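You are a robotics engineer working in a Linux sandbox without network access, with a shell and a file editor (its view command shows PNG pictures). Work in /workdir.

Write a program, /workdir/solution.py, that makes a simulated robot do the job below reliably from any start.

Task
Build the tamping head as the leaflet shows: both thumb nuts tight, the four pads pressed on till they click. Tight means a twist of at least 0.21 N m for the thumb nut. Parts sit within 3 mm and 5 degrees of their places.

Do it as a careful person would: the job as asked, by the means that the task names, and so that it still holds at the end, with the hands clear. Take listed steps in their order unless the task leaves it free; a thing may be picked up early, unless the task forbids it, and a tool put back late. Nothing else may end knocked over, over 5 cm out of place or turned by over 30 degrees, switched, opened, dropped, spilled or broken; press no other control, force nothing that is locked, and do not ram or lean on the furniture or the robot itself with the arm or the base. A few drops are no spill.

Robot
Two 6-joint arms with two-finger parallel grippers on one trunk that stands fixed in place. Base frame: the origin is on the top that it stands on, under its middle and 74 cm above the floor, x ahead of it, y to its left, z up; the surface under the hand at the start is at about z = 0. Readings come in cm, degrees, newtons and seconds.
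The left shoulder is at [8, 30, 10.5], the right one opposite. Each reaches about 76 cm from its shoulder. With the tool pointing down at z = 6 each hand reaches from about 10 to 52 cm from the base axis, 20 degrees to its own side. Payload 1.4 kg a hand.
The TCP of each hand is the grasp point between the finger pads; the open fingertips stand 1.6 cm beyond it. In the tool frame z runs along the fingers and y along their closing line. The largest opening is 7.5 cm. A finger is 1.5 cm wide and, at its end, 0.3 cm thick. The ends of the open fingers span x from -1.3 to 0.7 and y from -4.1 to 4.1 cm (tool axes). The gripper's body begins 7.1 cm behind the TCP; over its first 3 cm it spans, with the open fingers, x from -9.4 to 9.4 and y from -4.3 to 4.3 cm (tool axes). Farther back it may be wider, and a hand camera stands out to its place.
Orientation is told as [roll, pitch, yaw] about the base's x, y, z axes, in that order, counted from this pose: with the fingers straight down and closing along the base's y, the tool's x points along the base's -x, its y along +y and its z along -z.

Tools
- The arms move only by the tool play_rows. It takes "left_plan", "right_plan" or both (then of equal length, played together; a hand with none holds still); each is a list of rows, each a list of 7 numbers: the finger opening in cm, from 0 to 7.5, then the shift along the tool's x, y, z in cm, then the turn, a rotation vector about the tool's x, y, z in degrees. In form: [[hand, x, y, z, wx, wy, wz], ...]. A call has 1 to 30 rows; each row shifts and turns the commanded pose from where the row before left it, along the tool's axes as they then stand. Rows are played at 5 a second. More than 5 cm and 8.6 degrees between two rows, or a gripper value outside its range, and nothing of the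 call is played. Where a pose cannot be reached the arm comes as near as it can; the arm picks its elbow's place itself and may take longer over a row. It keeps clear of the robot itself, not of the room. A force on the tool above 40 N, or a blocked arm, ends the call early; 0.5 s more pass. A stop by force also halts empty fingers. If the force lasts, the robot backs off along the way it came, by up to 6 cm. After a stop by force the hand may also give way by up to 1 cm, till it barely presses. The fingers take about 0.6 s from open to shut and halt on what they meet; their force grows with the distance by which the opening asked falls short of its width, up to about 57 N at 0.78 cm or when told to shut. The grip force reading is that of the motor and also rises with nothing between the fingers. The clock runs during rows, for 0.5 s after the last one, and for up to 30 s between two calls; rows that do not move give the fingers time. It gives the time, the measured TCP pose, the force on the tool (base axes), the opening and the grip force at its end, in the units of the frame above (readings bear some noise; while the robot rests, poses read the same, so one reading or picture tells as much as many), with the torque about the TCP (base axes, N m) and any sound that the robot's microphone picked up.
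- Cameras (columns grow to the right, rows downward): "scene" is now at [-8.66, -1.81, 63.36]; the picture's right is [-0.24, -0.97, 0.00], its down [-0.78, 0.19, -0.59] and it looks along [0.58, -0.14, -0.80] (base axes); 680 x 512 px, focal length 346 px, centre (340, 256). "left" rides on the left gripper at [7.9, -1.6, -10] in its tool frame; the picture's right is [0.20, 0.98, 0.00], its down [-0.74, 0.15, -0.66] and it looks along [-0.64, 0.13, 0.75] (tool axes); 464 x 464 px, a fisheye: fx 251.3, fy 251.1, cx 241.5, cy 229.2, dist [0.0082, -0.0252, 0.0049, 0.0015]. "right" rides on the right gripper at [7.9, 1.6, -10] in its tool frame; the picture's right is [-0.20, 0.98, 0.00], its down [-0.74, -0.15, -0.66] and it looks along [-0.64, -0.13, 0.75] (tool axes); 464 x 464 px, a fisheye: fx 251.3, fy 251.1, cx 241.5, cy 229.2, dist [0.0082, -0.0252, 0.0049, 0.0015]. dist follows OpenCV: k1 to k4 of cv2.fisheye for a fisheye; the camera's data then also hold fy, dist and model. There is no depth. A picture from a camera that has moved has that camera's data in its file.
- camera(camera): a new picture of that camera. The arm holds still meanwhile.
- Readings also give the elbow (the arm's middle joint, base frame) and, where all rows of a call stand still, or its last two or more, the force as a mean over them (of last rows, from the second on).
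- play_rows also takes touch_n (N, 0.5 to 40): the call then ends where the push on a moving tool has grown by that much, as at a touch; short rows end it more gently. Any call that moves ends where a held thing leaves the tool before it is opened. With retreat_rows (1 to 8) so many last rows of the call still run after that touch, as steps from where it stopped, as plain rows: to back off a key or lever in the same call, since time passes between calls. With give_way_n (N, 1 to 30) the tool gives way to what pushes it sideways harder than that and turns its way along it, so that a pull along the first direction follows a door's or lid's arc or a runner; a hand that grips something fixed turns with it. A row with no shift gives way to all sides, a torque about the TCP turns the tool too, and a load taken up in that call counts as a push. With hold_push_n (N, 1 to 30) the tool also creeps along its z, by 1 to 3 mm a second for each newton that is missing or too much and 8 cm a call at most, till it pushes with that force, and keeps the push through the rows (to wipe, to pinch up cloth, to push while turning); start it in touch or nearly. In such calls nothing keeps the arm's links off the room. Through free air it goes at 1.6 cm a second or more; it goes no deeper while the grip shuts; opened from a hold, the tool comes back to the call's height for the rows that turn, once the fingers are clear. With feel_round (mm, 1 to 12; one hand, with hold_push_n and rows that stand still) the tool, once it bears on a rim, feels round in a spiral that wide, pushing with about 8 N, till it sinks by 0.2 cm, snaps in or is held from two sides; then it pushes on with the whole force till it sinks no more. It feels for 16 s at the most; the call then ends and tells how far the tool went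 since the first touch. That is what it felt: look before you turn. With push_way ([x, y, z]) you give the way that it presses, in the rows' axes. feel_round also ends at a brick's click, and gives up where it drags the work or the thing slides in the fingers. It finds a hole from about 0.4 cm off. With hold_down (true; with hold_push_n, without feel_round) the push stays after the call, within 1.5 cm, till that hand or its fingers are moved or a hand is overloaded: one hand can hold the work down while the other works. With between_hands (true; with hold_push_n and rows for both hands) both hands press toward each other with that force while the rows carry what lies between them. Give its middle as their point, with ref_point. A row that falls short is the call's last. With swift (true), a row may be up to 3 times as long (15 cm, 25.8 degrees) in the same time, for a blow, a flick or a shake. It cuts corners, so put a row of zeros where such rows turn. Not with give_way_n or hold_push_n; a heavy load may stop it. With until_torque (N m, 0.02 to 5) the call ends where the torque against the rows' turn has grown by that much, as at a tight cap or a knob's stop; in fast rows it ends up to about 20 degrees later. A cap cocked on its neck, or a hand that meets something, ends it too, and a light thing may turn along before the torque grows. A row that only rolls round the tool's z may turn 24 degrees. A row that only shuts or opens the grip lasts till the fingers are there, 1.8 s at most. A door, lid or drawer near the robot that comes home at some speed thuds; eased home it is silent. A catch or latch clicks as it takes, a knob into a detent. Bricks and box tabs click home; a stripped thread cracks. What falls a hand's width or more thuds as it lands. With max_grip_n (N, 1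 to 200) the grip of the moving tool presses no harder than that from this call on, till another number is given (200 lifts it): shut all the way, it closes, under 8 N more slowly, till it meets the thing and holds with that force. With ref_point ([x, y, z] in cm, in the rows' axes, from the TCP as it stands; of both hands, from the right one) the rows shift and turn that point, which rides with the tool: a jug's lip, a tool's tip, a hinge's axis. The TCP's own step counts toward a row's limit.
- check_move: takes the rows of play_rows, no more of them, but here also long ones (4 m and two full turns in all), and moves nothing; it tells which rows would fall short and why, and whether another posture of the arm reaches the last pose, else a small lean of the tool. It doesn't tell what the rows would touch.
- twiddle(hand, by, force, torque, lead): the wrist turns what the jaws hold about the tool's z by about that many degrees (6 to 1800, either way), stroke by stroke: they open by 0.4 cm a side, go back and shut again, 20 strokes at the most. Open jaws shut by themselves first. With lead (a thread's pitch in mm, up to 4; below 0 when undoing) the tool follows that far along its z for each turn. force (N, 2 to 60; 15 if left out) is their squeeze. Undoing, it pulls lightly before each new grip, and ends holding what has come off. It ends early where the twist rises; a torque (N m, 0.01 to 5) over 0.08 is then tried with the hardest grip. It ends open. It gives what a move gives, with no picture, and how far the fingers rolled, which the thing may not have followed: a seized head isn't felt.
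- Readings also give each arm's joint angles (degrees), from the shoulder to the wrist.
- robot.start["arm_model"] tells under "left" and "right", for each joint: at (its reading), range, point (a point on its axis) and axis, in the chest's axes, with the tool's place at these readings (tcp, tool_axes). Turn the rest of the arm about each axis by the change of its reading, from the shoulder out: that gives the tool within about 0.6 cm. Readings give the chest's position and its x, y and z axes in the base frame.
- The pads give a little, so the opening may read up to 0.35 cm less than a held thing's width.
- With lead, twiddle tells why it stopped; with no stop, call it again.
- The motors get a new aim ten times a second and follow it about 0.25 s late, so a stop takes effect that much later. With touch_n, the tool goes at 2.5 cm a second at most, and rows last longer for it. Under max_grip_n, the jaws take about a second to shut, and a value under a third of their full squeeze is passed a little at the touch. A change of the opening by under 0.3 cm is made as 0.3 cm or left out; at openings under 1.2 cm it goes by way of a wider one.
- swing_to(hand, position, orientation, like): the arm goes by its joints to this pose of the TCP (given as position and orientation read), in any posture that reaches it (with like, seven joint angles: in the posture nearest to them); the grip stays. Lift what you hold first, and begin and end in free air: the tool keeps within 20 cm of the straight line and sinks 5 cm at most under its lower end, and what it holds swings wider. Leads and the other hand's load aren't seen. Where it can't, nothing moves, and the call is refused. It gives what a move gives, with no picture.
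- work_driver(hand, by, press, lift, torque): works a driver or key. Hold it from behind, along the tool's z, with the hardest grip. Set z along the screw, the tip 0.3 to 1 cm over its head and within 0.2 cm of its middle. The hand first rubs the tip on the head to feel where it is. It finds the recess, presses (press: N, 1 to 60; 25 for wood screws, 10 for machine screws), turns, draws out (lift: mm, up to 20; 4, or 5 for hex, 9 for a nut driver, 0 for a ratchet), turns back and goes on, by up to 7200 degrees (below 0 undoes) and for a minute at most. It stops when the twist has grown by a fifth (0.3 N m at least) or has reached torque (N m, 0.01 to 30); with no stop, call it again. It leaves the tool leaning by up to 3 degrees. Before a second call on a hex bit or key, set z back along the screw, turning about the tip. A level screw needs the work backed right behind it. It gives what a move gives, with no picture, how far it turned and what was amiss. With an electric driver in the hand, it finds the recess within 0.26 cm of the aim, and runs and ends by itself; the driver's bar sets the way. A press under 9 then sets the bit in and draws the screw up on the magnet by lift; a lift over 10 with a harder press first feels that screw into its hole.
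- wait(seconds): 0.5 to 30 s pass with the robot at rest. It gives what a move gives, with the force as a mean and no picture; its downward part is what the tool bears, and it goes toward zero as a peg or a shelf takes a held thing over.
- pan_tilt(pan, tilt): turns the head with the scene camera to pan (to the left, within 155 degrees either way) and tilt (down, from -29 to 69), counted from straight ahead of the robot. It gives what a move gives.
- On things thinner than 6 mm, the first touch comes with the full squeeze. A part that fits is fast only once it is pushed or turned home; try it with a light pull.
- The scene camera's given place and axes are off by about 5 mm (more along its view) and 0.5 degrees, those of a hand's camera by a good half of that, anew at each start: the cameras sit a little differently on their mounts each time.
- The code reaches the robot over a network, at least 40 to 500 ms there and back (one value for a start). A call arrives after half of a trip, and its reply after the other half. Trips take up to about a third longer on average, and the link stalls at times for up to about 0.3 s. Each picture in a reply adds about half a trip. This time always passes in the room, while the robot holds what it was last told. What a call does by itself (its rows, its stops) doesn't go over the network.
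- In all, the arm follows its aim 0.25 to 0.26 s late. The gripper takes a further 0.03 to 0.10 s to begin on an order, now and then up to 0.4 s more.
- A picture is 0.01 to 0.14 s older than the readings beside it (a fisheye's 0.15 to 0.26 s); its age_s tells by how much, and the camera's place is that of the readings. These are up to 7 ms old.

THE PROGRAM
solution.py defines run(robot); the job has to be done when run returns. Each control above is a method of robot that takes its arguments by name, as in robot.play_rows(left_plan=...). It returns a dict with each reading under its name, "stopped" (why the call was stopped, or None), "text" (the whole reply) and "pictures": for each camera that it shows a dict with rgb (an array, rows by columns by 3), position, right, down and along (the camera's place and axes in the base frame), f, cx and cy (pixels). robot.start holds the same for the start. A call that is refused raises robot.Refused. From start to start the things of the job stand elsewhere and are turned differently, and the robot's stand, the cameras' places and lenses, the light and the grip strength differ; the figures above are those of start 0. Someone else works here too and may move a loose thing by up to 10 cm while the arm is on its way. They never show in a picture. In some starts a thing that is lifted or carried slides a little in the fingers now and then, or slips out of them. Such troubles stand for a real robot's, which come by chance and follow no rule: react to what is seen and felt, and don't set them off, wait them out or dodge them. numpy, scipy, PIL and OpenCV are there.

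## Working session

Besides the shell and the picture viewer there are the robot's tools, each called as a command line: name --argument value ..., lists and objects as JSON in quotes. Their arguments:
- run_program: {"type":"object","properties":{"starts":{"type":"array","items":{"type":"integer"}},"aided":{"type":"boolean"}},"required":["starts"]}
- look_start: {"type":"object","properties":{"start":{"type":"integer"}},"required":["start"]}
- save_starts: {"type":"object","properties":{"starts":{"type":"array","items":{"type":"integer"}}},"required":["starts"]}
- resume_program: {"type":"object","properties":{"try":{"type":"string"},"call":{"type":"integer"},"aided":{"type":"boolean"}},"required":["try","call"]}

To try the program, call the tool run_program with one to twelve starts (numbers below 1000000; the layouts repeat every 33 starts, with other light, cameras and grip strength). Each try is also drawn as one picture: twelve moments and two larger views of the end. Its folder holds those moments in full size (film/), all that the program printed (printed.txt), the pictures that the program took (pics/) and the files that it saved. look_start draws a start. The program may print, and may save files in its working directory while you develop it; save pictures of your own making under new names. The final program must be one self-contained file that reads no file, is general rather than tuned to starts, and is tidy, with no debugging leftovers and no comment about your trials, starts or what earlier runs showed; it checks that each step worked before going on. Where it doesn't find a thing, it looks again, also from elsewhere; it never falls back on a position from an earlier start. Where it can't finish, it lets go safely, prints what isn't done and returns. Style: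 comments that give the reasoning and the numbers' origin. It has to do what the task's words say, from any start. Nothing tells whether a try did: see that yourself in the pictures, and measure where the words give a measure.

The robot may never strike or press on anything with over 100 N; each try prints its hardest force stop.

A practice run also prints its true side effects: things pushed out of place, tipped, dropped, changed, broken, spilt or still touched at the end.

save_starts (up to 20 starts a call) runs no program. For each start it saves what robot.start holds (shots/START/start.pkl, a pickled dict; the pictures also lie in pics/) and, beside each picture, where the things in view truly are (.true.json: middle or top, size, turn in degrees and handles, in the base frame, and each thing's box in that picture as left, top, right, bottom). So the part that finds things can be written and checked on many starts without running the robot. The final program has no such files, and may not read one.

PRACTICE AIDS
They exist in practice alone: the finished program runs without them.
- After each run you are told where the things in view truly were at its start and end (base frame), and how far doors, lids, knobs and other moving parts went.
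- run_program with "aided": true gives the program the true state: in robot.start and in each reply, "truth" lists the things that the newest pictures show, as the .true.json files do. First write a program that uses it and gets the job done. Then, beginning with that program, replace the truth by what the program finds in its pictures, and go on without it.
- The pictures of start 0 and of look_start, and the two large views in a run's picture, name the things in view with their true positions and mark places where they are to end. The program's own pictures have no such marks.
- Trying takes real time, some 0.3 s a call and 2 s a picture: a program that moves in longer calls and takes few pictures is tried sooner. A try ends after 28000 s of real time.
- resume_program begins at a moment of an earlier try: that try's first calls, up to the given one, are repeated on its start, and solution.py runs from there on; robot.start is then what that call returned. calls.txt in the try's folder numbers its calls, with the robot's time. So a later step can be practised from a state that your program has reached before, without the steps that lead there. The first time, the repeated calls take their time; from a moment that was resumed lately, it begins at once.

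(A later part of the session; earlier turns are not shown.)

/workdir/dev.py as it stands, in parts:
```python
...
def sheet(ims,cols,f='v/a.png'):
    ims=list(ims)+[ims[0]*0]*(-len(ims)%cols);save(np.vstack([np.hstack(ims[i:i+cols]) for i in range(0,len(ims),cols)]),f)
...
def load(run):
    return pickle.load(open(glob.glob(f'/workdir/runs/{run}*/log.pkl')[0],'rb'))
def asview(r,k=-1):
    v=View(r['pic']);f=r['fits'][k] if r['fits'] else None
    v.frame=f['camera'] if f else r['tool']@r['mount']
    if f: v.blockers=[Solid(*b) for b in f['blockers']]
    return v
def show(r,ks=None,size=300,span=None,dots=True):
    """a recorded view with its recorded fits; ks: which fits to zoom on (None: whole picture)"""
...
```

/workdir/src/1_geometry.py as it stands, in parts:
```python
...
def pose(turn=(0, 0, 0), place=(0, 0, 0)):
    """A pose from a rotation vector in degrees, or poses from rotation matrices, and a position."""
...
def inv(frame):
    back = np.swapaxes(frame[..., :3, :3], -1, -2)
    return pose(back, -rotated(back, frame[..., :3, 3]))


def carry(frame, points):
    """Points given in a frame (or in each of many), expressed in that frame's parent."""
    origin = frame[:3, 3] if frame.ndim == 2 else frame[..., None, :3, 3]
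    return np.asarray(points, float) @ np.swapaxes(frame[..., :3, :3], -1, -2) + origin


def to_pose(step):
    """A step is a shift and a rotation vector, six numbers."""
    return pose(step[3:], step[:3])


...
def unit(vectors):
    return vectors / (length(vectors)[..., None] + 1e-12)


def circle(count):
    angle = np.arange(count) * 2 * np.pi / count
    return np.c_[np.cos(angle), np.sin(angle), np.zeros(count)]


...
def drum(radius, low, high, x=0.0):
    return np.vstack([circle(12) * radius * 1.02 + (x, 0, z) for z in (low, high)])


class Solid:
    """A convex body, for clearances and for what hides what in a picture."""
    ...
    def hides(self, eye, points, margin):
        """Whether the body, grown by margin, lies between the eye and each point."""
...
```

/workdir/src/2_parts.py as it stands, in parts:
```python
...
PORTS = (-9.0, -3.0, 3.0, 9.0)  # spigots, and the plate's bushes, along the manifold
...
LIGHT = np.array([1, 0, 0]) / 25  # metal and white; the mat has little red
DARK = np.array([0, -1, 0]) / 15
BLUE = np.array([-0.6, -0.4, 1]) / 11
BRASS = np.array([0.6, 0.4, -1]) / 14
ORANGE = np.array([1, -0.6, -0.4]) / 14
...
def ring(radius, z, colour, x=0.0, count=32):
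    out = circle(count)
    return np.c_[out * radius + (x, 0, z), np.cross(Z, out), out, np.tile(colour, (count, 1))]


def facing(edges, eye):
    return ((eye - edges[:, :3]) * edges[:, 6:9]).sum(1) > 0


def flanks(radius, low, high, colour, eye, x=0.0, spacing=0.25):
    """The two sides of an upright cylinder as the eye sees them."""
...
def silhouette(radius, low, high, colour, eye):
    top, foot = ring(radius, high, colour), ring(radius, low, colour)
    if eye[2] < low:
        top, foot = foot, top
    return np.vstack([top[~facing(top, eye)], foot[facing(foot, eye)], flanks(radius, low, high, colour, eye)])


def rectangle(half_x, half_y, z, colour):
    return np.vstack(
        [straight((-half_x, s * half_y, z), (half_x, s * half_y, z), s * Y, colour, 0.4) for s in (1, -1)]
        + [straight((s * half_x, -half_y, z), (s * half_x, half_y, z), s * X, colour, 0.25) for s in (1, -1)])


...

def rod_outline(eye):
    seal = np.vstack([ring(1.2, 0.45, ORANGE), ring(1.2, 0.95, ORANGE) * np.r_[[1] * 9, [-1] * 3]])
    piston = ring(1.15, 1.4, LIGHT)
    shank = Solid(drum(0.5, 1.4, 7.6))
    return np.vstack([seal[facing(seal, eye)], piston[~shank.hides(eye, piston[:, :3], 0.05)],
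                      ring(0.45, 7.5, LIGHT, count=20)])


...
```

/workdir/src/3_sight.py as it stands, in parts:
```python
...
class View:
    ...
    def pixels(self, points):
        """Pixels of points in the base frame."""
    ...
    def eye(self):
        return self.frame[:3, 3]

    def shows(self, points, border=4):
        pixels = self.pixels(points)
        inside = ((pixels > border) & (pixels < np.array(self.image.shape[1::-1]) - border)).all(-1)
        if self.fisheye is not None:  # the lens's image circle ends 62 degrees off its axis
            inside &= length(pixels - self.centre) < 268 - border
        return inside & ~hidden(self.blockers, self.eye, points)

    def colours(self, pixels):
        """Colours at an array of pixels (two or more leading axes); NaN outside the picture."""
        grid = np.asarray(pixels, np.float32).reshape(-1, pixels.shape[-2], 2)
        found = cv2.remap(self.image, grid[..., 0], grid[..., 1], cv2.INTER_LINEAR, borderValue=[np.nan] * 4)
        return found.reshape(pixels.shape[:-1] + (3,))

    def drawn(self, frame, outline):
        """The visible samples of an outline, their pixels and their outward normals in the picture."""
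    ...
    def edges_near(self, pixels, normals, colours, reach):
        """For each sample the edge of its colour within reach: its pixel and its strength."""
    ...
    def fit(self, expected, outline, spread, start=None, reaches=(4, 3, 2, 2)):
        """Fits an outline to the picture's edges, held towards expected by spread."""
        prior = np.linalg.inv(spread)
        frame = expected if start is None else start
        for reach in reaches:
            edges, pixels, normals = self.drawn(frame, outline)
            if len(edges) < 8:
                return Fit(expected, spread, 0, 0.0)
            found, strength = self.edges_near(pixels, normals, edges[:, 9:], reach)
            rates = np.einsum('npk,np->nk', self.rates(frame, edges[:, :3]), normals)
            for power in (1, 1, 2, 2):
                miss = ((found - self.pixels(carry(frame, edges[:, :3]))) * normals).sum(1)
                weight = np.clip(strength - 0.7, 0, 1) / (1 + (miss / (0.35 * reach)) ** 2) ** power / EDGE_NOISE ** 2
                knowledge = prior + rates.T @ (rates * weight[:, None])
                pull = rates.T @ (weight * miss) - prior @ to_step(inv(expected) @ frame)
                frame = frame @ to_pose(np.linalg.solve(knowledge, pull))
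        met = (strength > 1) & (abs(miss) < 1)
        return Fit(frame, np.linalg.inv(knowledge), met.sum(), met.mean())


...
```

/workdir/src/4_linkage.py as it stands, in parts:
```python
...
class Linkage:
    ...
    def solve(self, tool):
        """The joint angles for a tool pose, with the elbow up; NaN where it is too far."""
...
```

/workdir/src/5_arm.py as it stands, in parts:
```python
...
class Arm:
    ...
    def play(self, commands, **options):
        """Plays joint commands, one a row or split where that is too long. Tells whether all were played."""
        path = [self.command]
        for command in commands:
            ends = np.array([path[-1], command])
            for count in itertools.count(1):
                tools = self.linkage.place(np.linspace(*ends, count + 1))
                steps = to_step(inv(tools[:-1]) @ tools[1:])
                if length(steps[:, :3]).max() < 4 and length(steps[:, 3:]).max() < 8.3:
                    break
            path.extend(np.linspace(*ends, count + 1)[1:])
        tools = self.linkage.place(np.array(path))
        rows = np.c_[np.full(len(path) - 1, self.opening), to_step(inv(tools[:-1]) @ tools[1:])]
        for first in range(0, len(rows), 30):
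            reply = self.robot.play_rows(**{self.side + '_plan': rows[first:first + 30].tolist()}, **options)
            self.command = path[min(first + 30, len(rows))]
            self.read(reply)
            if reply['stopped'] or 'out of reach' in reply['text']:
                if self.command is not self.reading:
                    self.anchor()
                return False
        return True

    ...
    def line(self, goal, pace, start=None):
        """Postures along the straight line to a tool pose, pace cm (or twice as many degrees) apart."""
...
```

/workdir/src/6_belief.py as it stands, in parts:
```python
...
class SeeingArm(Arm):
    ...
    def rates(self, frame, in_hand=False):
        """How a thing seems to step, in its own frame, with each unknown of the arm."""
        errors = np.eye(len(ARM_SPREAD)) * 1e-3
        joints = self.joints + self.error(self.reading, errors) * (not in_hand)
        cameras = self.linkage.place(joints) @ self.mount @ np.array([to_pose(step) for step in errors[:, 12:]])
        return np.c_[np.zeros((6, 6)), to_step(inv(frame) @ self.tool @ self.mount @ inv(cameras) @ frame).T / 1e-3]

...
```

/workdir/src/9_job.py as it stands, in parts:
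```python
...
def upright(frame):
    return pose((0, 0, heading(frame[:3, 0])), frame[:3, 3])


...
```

run_program --starts '[0]'

```text
start 0: the program ran to its end; ended at 480 s after 220 calls; force stops 0; side effects: none; picture: runs/010_start0/film.png
truly, at the start (base frame, cm): air manifold middle [32.7, -12.9, 5.0], turned -88.0 degrees; cylinder barrel middle [27.3, 13.0, 2.5], turned 71.0 degrees; piston rod middle [46.0, -6.0, 3.8], turned -93.0 degrees; cylinder barrel middle [24.7, 20.1, 2.5], turned -67.0 degrees; piston rod middle [59.8, 10.8, 3.8], turned -145.0 degrees; cylinder barrel middle [47.6, -0.9, 2.5], turned -129.0 degrees; piston rod middle [19.9, 14.7, 3.8], turned -167.0 degrees; cylinder barrel middle [54.3, 17.6, 2.5], turned -174.0 degrees; piston rod middle [47.6, 6.5, 3.8], turned -158.0 degrees; guide plate middle [19.9, -17.8, 0.6], turned -110.0 degrees; tamping pad middle [47.4, -44.7, 1.3], turned 23.0 degrees; tamping pad middle [34.1, -49.2, 1.3], turned -152.0 degrees; tamping pad middle [47.4, -20.1, 1.3], turned -72.0 degrees; tamping pad middle [24.1, -38.0, 1.3], turned 120.0 degrees; thumb nut middle [38.9, -32.8, 0.9], turned 21.0 degrees; thumb nut middle [43.2, -12.7, 0.9], turned 131.0 degrees
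truly, at the end (base frame, cm): air manifold middle [32.7, -12.9, 5.0], turned -88.0 degrees; cylinder barrel middle [27.3, 13.0, 2.5], turned 71.0 degrees; piston rod middle [46.0, -6.0, 3.8], turned -93.0 degrees; cylinder barrel middle [24.7, 20.1, 2.5], turned -67.0 degrees; piston rod middle [59.8, 10.8, 3.8], turned -145.0 degrees; cylinder barrel middle [47.6, -0.9, 2.5], turned -129.0 degrees; piston rod middle [19.9, 14.7, 3.8], turned -167.0 degrees; cylinder barrel middle [54.3, 17.6, 2.5], turned -174.0 degrees; piston rod middle [47.6, 6.5, 3.8], turned -158.0 degrees; guide plate middle [19.9, -17.8, 0.6], turned -110.0 degrees; tamping pad middle [47.4, -44.7, 1.3], turned 23.0 degrees; tamping pad middle [34.1, -49.2, 1.3], turned -152.0 degrees; tamping pad middle [47.4, -20.1, 1.3], turned -72.0 degrees; tamping pad middle [24.1, -38.0, 1.3], turned 120.0 degrees; thumb nut middle [38.9, -32.8, 0.9], turned 21.0 degrees; thumb nut middle [43.2, -12.7, 0.9], turned 131.0 degrees
0.07  0.46  0.17] fit [ 0.03 -0.05  0.12 -0.06  0.11  0.01] 0.62 190
guide plate -20 7 arr [ 0.13  0.09 -0.   -0.04  0.04  0.05] fit [ 0.16 -0.01  0.11 -0.05 -0.13  0.11] 0.91 314
guide plate -20 3.5 arr [ 0.09  0.04 -0.1  -0.01 -0.14 -0.13] fit [ 0.   -0.04  0.13 -0.04 -0.06  0.01] 0.92 296
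guide plate -20 0.4 arr [ 0.05 -0.11 -0.05  0.11 -0.13  0.07] fit [ 0.02 -0.    0.16 -0.03 -0.1   0.02] 0.80 250
thumb nut 0 7 arr [-0.24  0.05 -0.08  0.18 -0.9   0.24] fit [-0.49  0.35 -0.01  0.02  0.05  0.1 ] 0.86 60
thumb nut 0 3.5 arr [-0.03  0.05 -0.06 -0.25 -0.1   0.13] fit [ 0.01  0.02 -0.02 -0.    0.    0.03] 0.97 68
thumb nut 0 0.4 arr [-0.08 -0.05 -0.14  0.13 -0.32  0.06] fit [-0.   -0.01 -0.05  0.01  0.03  0.  ] 0.83 59
thumb nut 30 7 arr [ 0.05 -0.14 -0.11  0.02  0.    0.  ] fit [ 0.01 -0.06 -0.    0.01 -0.01 -0.06] 0.86 61
thumb nut 30 3.5 arr [ 0.1  -0.05 -0.08  0.19  0.19 -0.07] fit [-0.06  0.    0.02  0.03 -0.02 -0.03] 0.82 58
thumb nut 30 0.4 arr [ 0.01  0.01 -0.    0.01  0.31 -0.01] fit [-0.02  0.05 -0.03  0.04 -0.    0.04] 0.82 58
thumb nut -20 7 arr [-0.14  0.19  0.05 -0.17 -0.1   0.61] fit [ 0.07  0.15  0.   -0.    0.02  0.16] 0.93 63
thumb nut -20 3.5 arr [ 0.04  0.03 -0.06 -0.21 -0.17 -0.01] fit [-0.05 -0.07 -0.   -0.01  0.01 -0.09] 0.87 60
thumb nut -20 0.4 arr [-0.03 -0.06 -0.04 -0.13 -0.05 -0.18] fit [-0.03  0.01  0.03 -0.01 -0.    0.  ] 0.85 58
pad 0 7 arr [-0.08  0.23  0.07 -0.14 -0.26  0.23] fit [ 0.65  0.42  0.03  0.01 -0.    0.03] 0.91 53
pad 0 3.5 arr [-0.13  0.02  0.18  0.4   0.12 -0.03] fit [0.05 0.01 0.05 0.02 0.02 0.03] 0.93 53
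pad 0 0.4 arr [-0.12 -0.05  0.13  0.21  0.05  0.05] fit [ 0.03  0.07  0.02 -0.03  0.08 -0.03] 0.88 50
pad 30 7 arr [-0.1   0.24 -0.12 -0.14 -0.32 -0.23] fit [-0.06 -0.08  0.08 -0.06  0.04  0.04] 0.81 47
pad 30 3.5 arr [-0.2   0.22  0.07 -0.28  0.05 -1.21] fit [ 0.1  -0.06  0.09 -0.08  0.07  0.11] 0.76 44
pad 30 0.4 arr [-1.59 -0.12 -2.22  0.02 -0.29 -0.94] fit [-0.08  0.18  0.09 -0.07  0.07 -0.16] 0.79 46
pad -20 7 arr [-0.12  0.21  0.03 -0.42  0.08 -0.32] fit [ 0.06  0.03  0.09  0.01 -0.01 -0.02] 0.91 49
pad -20 3.5 arr [-0.12  0.24  0.06 -0.09 -0.11 -0.09] fit [ 0.01  0.    0.1  -0.03  0.01 -0.04] 0.87 48
pad -20 0.4 arr [-0.    0.15  0.07 -0.24  0.12 -0.54] fit [ 0.02  0.04  0.07 -0.05  0.01 -0.05] 0.91 49
[array([[0.44, 0.76, 0.9 , 0.42, 0.73, 0.41],
       [0.54, 0.49, 0.75, 0.8 , 1.07, 0.75]]), array([[0.33, 0.95, 0.9 , 0.43, 1.05, 0.47],
       [0.24, 0.64, 0.74, 0.8 , 0.71, 0.6 ]])]
calls 220 real 376
```

```bash
cd /workdir && cut -c1-170 runs/010_start0/printed.txt | head -32; cat > t.py <<'EOF'
from dev import *
L=load('010');V=[r for r in L['views'] if r['fits'] and r['fits'][-1]['name']!='manifold_outline']
ims=[]
for k in ('barrel','rod','plate','nut','pad'):
    v=[r for r in V if r['fits'][-1]['name']==k+'_outline']
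    ims+=[show(r,[-1],290) for r in (v[1],v[2],v[4],v[-1])]
sheet(ims,4)
EOF
python t.py
```

```text
left [-0.26  0.15  0.18  0.54  0.08 -2.04  0.    0.02  0.02  0.41  0.23 -0.    0.05  0.23 -0.41 -0.05  0.15  0.03] [ 32.46 -12.6   -0.     0.    -0.   -87.69]
right [-0.45 -0.11  0.65  0.82 -0.54  4.51 -0.    0.04 -0.08  0.26  0.19  0.    0.23 -0.07  0.25 -0.07 -0.08 -0.2 ] [ 32.32 -12.64   0.     0.     0.   -88.4 ]
MARK cal call 61
barrel 0 7 arr [ 0.04  0.01  0.22 -0.07 -0.11  0.05] fit [ 0.15  0.27 -0.11 -0.01  0.1   0.04] 0.93 65
barrel 0 3.5 arr [ 0.05 -0.07  0.23  0.23  0.13  0.1 ] fit [-0.01 -0.04 -0.14 -0.02  0.09 -0.01] 0.94 66
barrel 0 0.4 arr [-0.05  0.03  0.04  0.22 -0.17  0.09] fit [-0.03 -0.03 -0.15  0.04  0.11 -0.02] 0.94 66
barrel 30 7 arr [ 0.11 -0.   -0.03  0.15 -0.01 -0.04] fit [ 0.05  0.11 -0.14  0.01  0.06  0.02] 0.97 68
barrel 30 3.5 arr [ 0.1  -0.01  0.08  0.09  0.47 -0.02] fit [-0.01 -0.02 -0.15  0.01  0.03 -0.01] 0.96 67
barrel 30 0.4 arr [ 0.25 -0.07  0.19  0.23  0.46 -0.11] fit [ 0.01 -0.04 -0.14  0.04  0.06  0.02] 0.96 67
barrel -20 7 arr [ 0.06 -0.01  0.01  0.09 -0.45  0.3 ] fit [ 0.02  0.15 -0.09 -0.03 -0.   -0.04] 0.86 60
barrel -20 3.5 arr [ 0.04 -0.1  -0.02 -0.08 -0.51  0.34] fit [-0.01 -0.02 -0.08  0.09 -0.   -0.01] 0.84 59
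barrel -20 0.4 arr [-0.04  0.05 -0.04 -0.15 -0.11  0.05] fit [ 0.04 -0.02 -0.1   0.21  0.01  0.03] 0.80 56
piston rod 0 7 arr [-0.14  0.11  0.    0.11 -0.37 -0.02] fit [ 0.28 -0.36 -0.01  0.01  0.05 -0.06] 0.49 36
piston rod 0 3.5 arr [-0.05  0.06  0.07 -0.12 -0.18  0.09] fit [-0.09  0.04  0.03 -0.01  0.01  0.05] 0.40 31
piston rod 0 0.4 arr [ 0.03 -0.02 -0.02  0.08 -0.19 -0.06] fit [ 0.02  0.02  0.03  0.    0.   -0.01] 0.43 33
piston rod 30 7 arr [ 0.07 -0.01 -0.1   0.09 -0.2  -0.19] fit [ 0.1  -0.17  0.13 -0.09 -0.08  0.01] 0.81 62
piston rod 30 3.5 arr [ 0.03  0.04 -0.07  0.4  -0.2  -0.01] fit [-0.06  0.03  0.08  0.05 -0.02  0.04] 0.88 68
piston rod 30 0.4 arr [ 0.09  0.02  0.01  0.13  0.48 -0.1 ] fit [-0.11  0.09  0.02  0.02  0.01  0.04] 0.68 52
piston rod -20 7 arr [-0.05 -0.03  0.1   0.09 -0.15  0.22] fit [ 0.07 -0.26  0.01  0.    0.01  0.05] 0.43 31
piston rod -20 3.5 arr [-0.06  0.18  0.   -0.22 -0.13 -0.06] fit [-0.    0.16  0.03  0.05  0.04 -0.04] 0.54 38
piston rod -20 0.4 arr [-0.11  0.12  0.   -0.11 -0.13 -0.1 ] fit [-0.07  0.1   0.01 -0.   -0.03  0.02] 0.49 35
guide plate 0 7 arr [-0.15 -0.05  0.13  0.09  0.13 -0.04] fit [-0.22 -0.54  0.04 -0.03  0.08  0.06] 0.93 289
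guide plate 0 3.5 arr [-0.13 -0.02  0.08 -0.28  0.05  0.05] fit [ 0.04 -0.02  0.08 -0.    0.11 -0.08] 0.91 282
guide plate 0 0.4 arr [-0.01 -0.06  0.08  0.01  0.04 -0.13] fit [ 0.04 -0.04  0.1   0.    0.13  0.08] 0.84 257
guide plate 30 7 arr [ 0.01 -0.05 -0.11  0.22 -0.14 -0.07] fit [-0.1   0.12  0.1  -0.02  0.1  -0.19] 0.92 248
guide plate 30 3.5 arr [ 0.27  0.01  0.12 -0.15  0.64  0.39] fit [ 0.02 -0.06  0.11 -0.01  0.2   0.06] 0.83 251
guide plate 30 0.4 arr [ 0.02 -0.01  0.07  0.07  0.46  0.17] fit [ 0.03 -0.05  0.12 -0.06  0.11  0.01] 0.62 190
guide plate -20 7 arr [ 0.13  0.09 -0.   -0.04  0.04  0.05] fit [ 0.16 -0.01  0.11 -0.05 -0.13  0.11] 0.91 314
guide plate -20 3.5 arr [ 0.09  0.04 -0.1  -0.01 -0.14 -0.13] fit [ 0.   -0.04  0.13 -0.04 -0.06  0.01] 0.92 296
guide plate -20 0.4 arr [ 0.05 -0.11 -0.05  0.11 -0.13  0.07] fit [ 0.02 -0.    0.16 -0.03 -0.1   0.02] 0.80 250
thumb nut 0 7 arr [-0.24  0.05 -0.08  0.18 -0.9   0.24] fit [-0.49  0.35 -0.01  0.02  0.05  0.1 ] 0.86 60
thumb nut 0 3.5 arr [-0.03  0.05 -0.06 -0.25 -0.1   0.13] fit [ 0.01  0.02 -0.02 -0.    0.    0.03] 0.97 68
```

View /workdir/v/a.png

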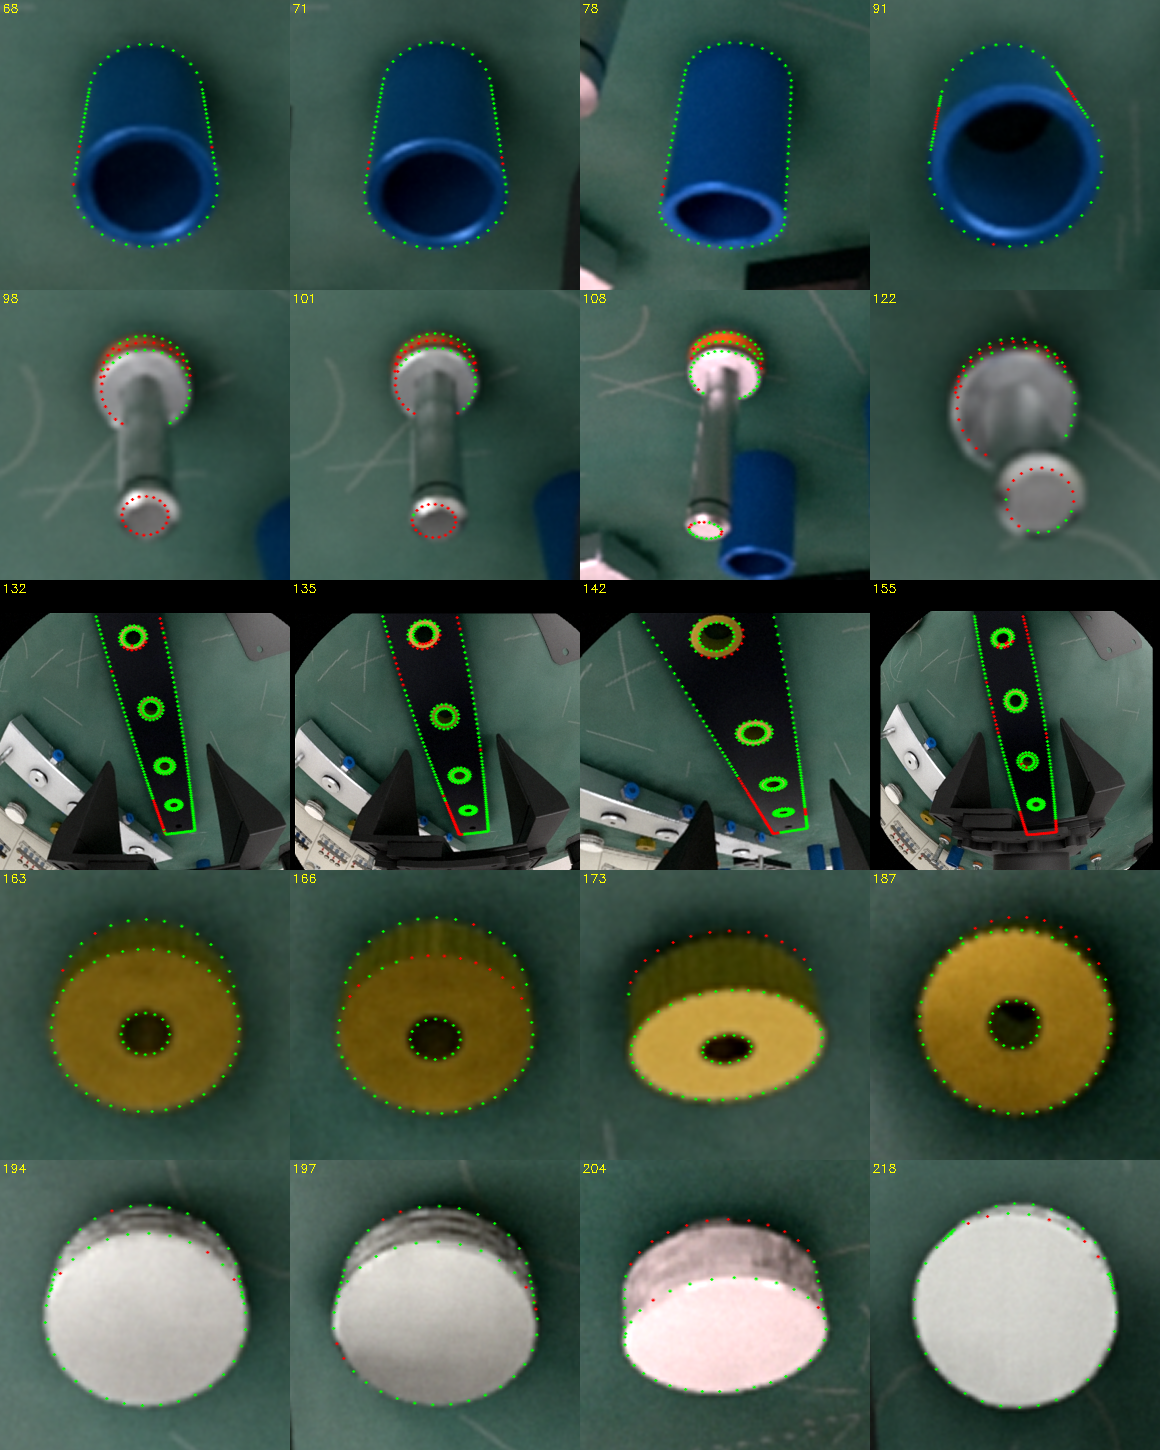

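```bash
cd /workdir && cat > t.py <<'EOF'
from dev import *
L=load('010')
for c in L['calls']:
    if 199<=c[0]<=209 and c[1]=='play_rows':
        r=c[3];print(c[0],len(c[2]['right_plan']),r['right_position'],r['right_joint angles'],r['right_contact_force'],[l[:200] for l in r['text'].split('\n') if l.split(':')[0] not in r and 'allow a turn' not in l])
V=[r for r in L['views'] if r['fits'] and r['fits'][-1]['name']=='rod_outline']
ims=[]
for r in [V[i] for i in (1,2,3,4,5)]:
    v=asview(r);F=r['fits'][-1]['frame'];F=pose(np.eye(3),F[:3,3]*(1,1,0));t=unit((v.eye-F[:3,3])*(1,1,0));side=np.cross(Z,t)
    u,z=np.meshgrid(np.linspace(-1.75,1.75,210),np.linspace(9,-2,660))
    P=F[:3,3]+u[...,None]*side+z[...,None]*Z
    im=np.clip(np.nan_to_num(v.colours(v.pixels(P)))*1.2,0,255).astype(np.uint8)
    for k in range(-2,10): cv2.line(im,(0,int((9-k)*60)),(8,int((9-k)*60)),(255,255,0));cv2.putText(im,str(k),(10,int((9-k)*60)+4),0,.35,(255,255,0))
    for k in(-1.2,-.5,0,.5,1.2):
        for zz in (7.6,4,1.4): cv2.circle(im,(int(105+k*60),int((9-zz)*60)),1,(255,0,0),-1)
    ims.append(im);print(v.eye-F[:3,3])
sheet(ims,5)
EOF
python t.py
```

```text
199 15 [23.35, -38.01, 9.93] [-30.8, -37.6, 0.0, 137.9, 51.9, 75.1, -32.4] [2.1, -2.2, 3.6] []
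200 2 [23.33, -38.0, 9.92] [-30.7, -37.8, 0.0, 138.0, 51.9, 75.1, -32.5] [0.8, -2.0, 3.0] []
202 14 [23.63, -38.1, 6.28] [-30.3, -36.2, 0.0, 145.5, 43.3, 75.4, -33.0] [-1.1, -1.8, 3.0] []
203 2 [23.64, -38.09, 6.27] [-30.3, -36.2, 0.0, 145.6, 43.3, 75.4, -33.0] [-1.1, -2.4, 2.6] []
205 13 [23.67, -38.24, 5.91] [-30.4, -36.2, 0.0, 146.5, 42.0, 75.5, -32.9] [0.4, -1.6, 3.3] []
207 2 [23.7, -38.28, 5.89] [-30.5, -36.2, 0.0, 146.5, 41.9, 75.5, -33.0] [0.4, 0.0, -0.3] []
209 6 [23.22, -38.18, 9.74] [-31.9, -37.6, 0.0, 138.2, 51.8, 74.5, -32.8] [0.7, 1.6, -3.5] []
[-4.65  6.82 20.39]
[-4.62  6.84 17.4 ]
[-10.99   6.23  18.45]
[-11.08   6.48  14.97]
[-11.15   6.42  11.91]
```

View /workdir/v/a.png

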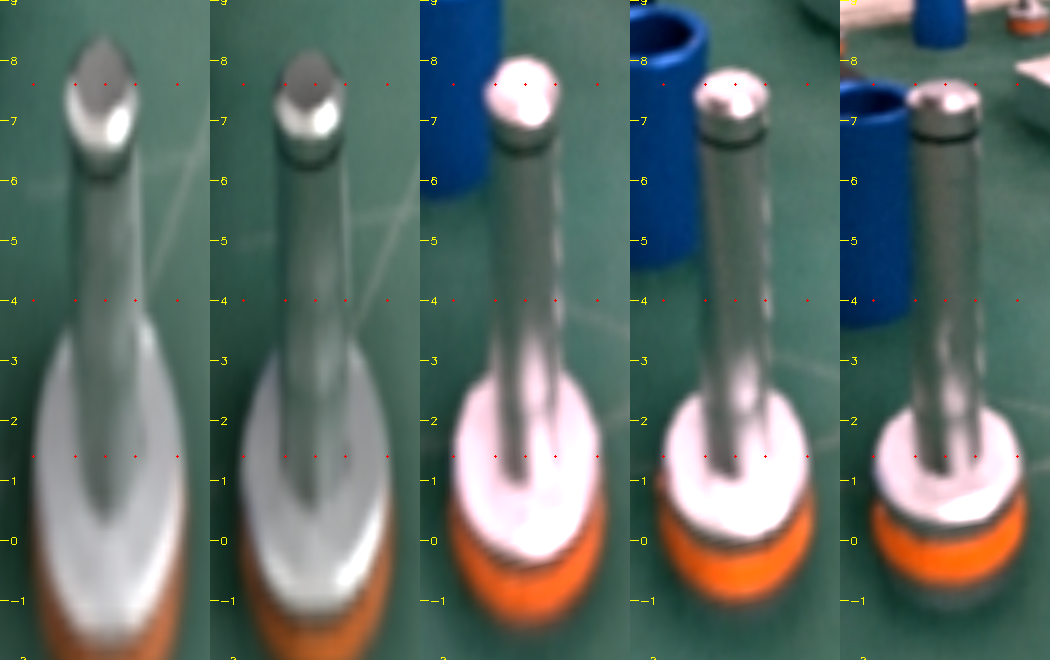

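```bash
cd /workdir && cat > t.py <<'EOF'
from dev import *
from scipy.optimize import least_squares
L=load('010')
for c in L['calls']:
    if c[0]==205: print([l for l in c[3]['text'].split('\n') if not l.startswith('left')],np.array(c[2]['right_plan'])[:,1:4].sum(0))
def neg(e): return e*np.r_[[1]*9,[-1]*3]
def near(e,eye): return e[facing(e,eye)]
def far(e,eye): return e[~facing(e,eye)]
def rod(p):
    def o(eye):
        pist=ring(p[0],p[1],LIGHT);sh=Solid(drum(.6,1.4,7.6))
        return np.vstack([pist[~sh.hides(eye,pist[:,:3],.05)],near(ring(p[2],p[3],ORANGE),eye),near(ring(p[2],p[4],-ORANGE),eye),near(ring(p[5],p[6],LIGHT,count=20),eye),far(ring(p[7],7.6,LIGHT,count=20),eye),near(ring(p[5],p[8],LIGHT,count=20),eye),near(ring(p[5],p[9],-LIGHT,count=20),eye)])
    return o
def bar(p): return lambda eye: silhouette(p[0],p[1],p[2],BLUE,eye)
def nut(p): return lambda eye: np.vstack([ring(p[0],p[1],LIGHT,count=40),ring(p[2],p[1],-LIGHT,count=16),near(ring(p[0],p[3],BRASS),eye)])
def pad(p): return lambda eye: np.vstack([far(ring(p[0],p[1],LIGHT),eye),near(ring(p[0],p[4],LIGHT),eye),near(ring(p[2],p[3],LIGHT),eye),flanks(p[2],1.2,2.3,LIGHT,eye)])
def plate(p):
    def o(eye):
        top,foot=rectangle(p[0],p[1],p[2],DARK),rectangle(p[0],p[1],p[3],DARK)
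        return np.vstack([far(top,eye),near(foot,eye)]+[ring(r,p[4],s*LIGHT,x*p[7],20) for x in PORTS for r,s in((p[5],1),(p[6],-1))])
    return o
for name,mk,p0 in(('rod',rod,[1.2,1.42,1.24,.35,1.0,.6,7.35,.45,6.95,6.75]),('barrel',bar,[1.6,.05,4.95]),('nut',nut,[1.48,1.7,.38,.65]),('pad',pad,[2.08,2.5,2.08,1.1,2.45]),('plate',plate,[15.5,2.2,1.2,0,1.2,1,.65,1])):
    V=[r for r in L['views'] if r['fits'] and r['fits'][-1]['name']==name+'_outline'];p=np.array(p0,float);p0=p.copy()
    vs=[asview(r) for r in V];F0=[r['fits'][-1]['frame'].copy() for r in V]
    for f in F0: f[:]=upright(f);f[2,3]=0
    x=np.zeros((len(V),6));sg=np.array([.3,.3,.06,.2,.2,.5 if name=='plate' else .01])
    for it,reach in enumerate((6,4,3,2,2)):
        obs=[]
        for v,f,s in zip(vs,F0,x):
            fr=f@to_pose(s);eye=carry(inv(fr),v.eye);e=mk(p)(eye);idx=np.nonzero(v.shows(carry(fr,e[:,:3])))[0]
            ee,px,n=v.drawn(fr,mk(p));q,st=v.edges_near(px,n,ee[:,9:],reach)
            J=[]
            for k in range(len(p)):
                e2=mk(p+np.eye(len(p))[k]*1e-5)(eye);J.append(((v.pixels(carry(fr,e2[idx,:3]))-px)*n).sum(1)/1e-5 if len(e2)==len(e) else 0*st)
            m=((q-px)*n).sum(1);w=np.sqrt(np.clip(st-.7,0,1))/(1+(m/(.35*reach))**2)
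            obs.append((np.array(J).T*w[:,None],np.einsum('npk,np->nk',v.rates(fr,ee[:,:3]),n)*w[:,None],m*w,((st>1)&(abs(m)<1)).mean()))
        N=len(p)+6*len(V);A=np.diag(np.r_[[1/.15**2]*len(p),np.tile(1/sg**2,len(V))]);b=-A@np.r_[p-p0,x.ravel()]
        for i,(Jp,Js,m,_) in enumerate(obs):
            J=np.zeros((len(m),N));J[:,:len(p)]=Jp;J[:,len(p)+6*i:len(p)+6*i+6]=Js;A+=J.T@J/.5;b+=J.T@m/.5
        d=np.linalg.solve(A,b);p+=d[:len(p)];x+=d[len(p):].reshape(-1,6)
    print(name,p.round(3).tolist(),'shares',np.array([o[3] for o in obs]),'z',x[:,2])
EOF
python t.py
```

```text
['time: 449.6', 'right_position: [23.67, -38.24, 5.91]', 'right_orientation: [-4.5, -30.7, 7.3]', 'right_contact_force: [0.4, -1.6, 3.3]', 'right_wrist_torque: [0.18, 0.17, 0.18]', 'right_finger_gap: 7.49', 'right_gripper_force: 0.0', 'right_joint angles: [-30.4, -36.2, 0.0, 146.5, 42.0, 75.5, -32.9]', 'right_elbow: [-5.7, -23.11, 31.8]', "right hand out of reach, approached as far as the arm can: row 1 (row 1: the arm would meet the robot's body; short by 0.4 cm and 1.0 degrees)", "right joints allow a turn about the tool's z of: [0.0, -90.0]", 'chest position: [0.01, -0.01, 10.5]', 'chest axes: [[1.0, 0.0, 0.0], [0.0, 1.0, 0.0], [0.0, 0.0, 1.0]]', 'head pan, tilt: [30.0, 60.0]'] [1.8  0.   2.54]
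rod [1.213, 1.484, 1.263, 0.578, 1.22, 0.591, 7.439, 0.478, 7.056, 6.893] shares [0.56 0.64 0.62 0.83 0.9  0.9  0.52 0.56 0.53] z [ 0.01  0.01 -0.   -0.01 -0.05 -0.08  0.01  0.01 -0.02]
barrel [1.579, -0.103, 4.847] shares [0.94 0.99 0.99 1.   1.   1.   0.9  0.87 0.84] z [-0.01 -0.02 -0.01 -0.02 -0.03 -0.04  0.01  0.04  0.04]
nut [1.478, 1.697, 0.4, 0.705] shares [0.91 1.   0.86 1.   1.   1.   1.   0.88 0.87] z [-0.02 -0.02 -0.01  0.    0.03 -0.01 -0.   -0.    0.03]
pad [2.106, 2.509, 2.096, 1.175, 2.492] shares [0.93 0.98 0.85 0.96 0.98 0.96 0.92 0.88 0.9 ] z [-0.01 -0.   -0.03  0.01  0.03  0.03  0.01  0.01 -0.02]
plate [15.53, 2.203, 1.292, 0.0, 1.306, 0.972, 0.622, 1.003] shares [0.93 0.92 0.88 0.92 0.85 0.69 0.91 0.92 0.81] z [-0.05 -0.02  0.   -0.02  0.01  0.02 -0.01  0.03  0.06]
```

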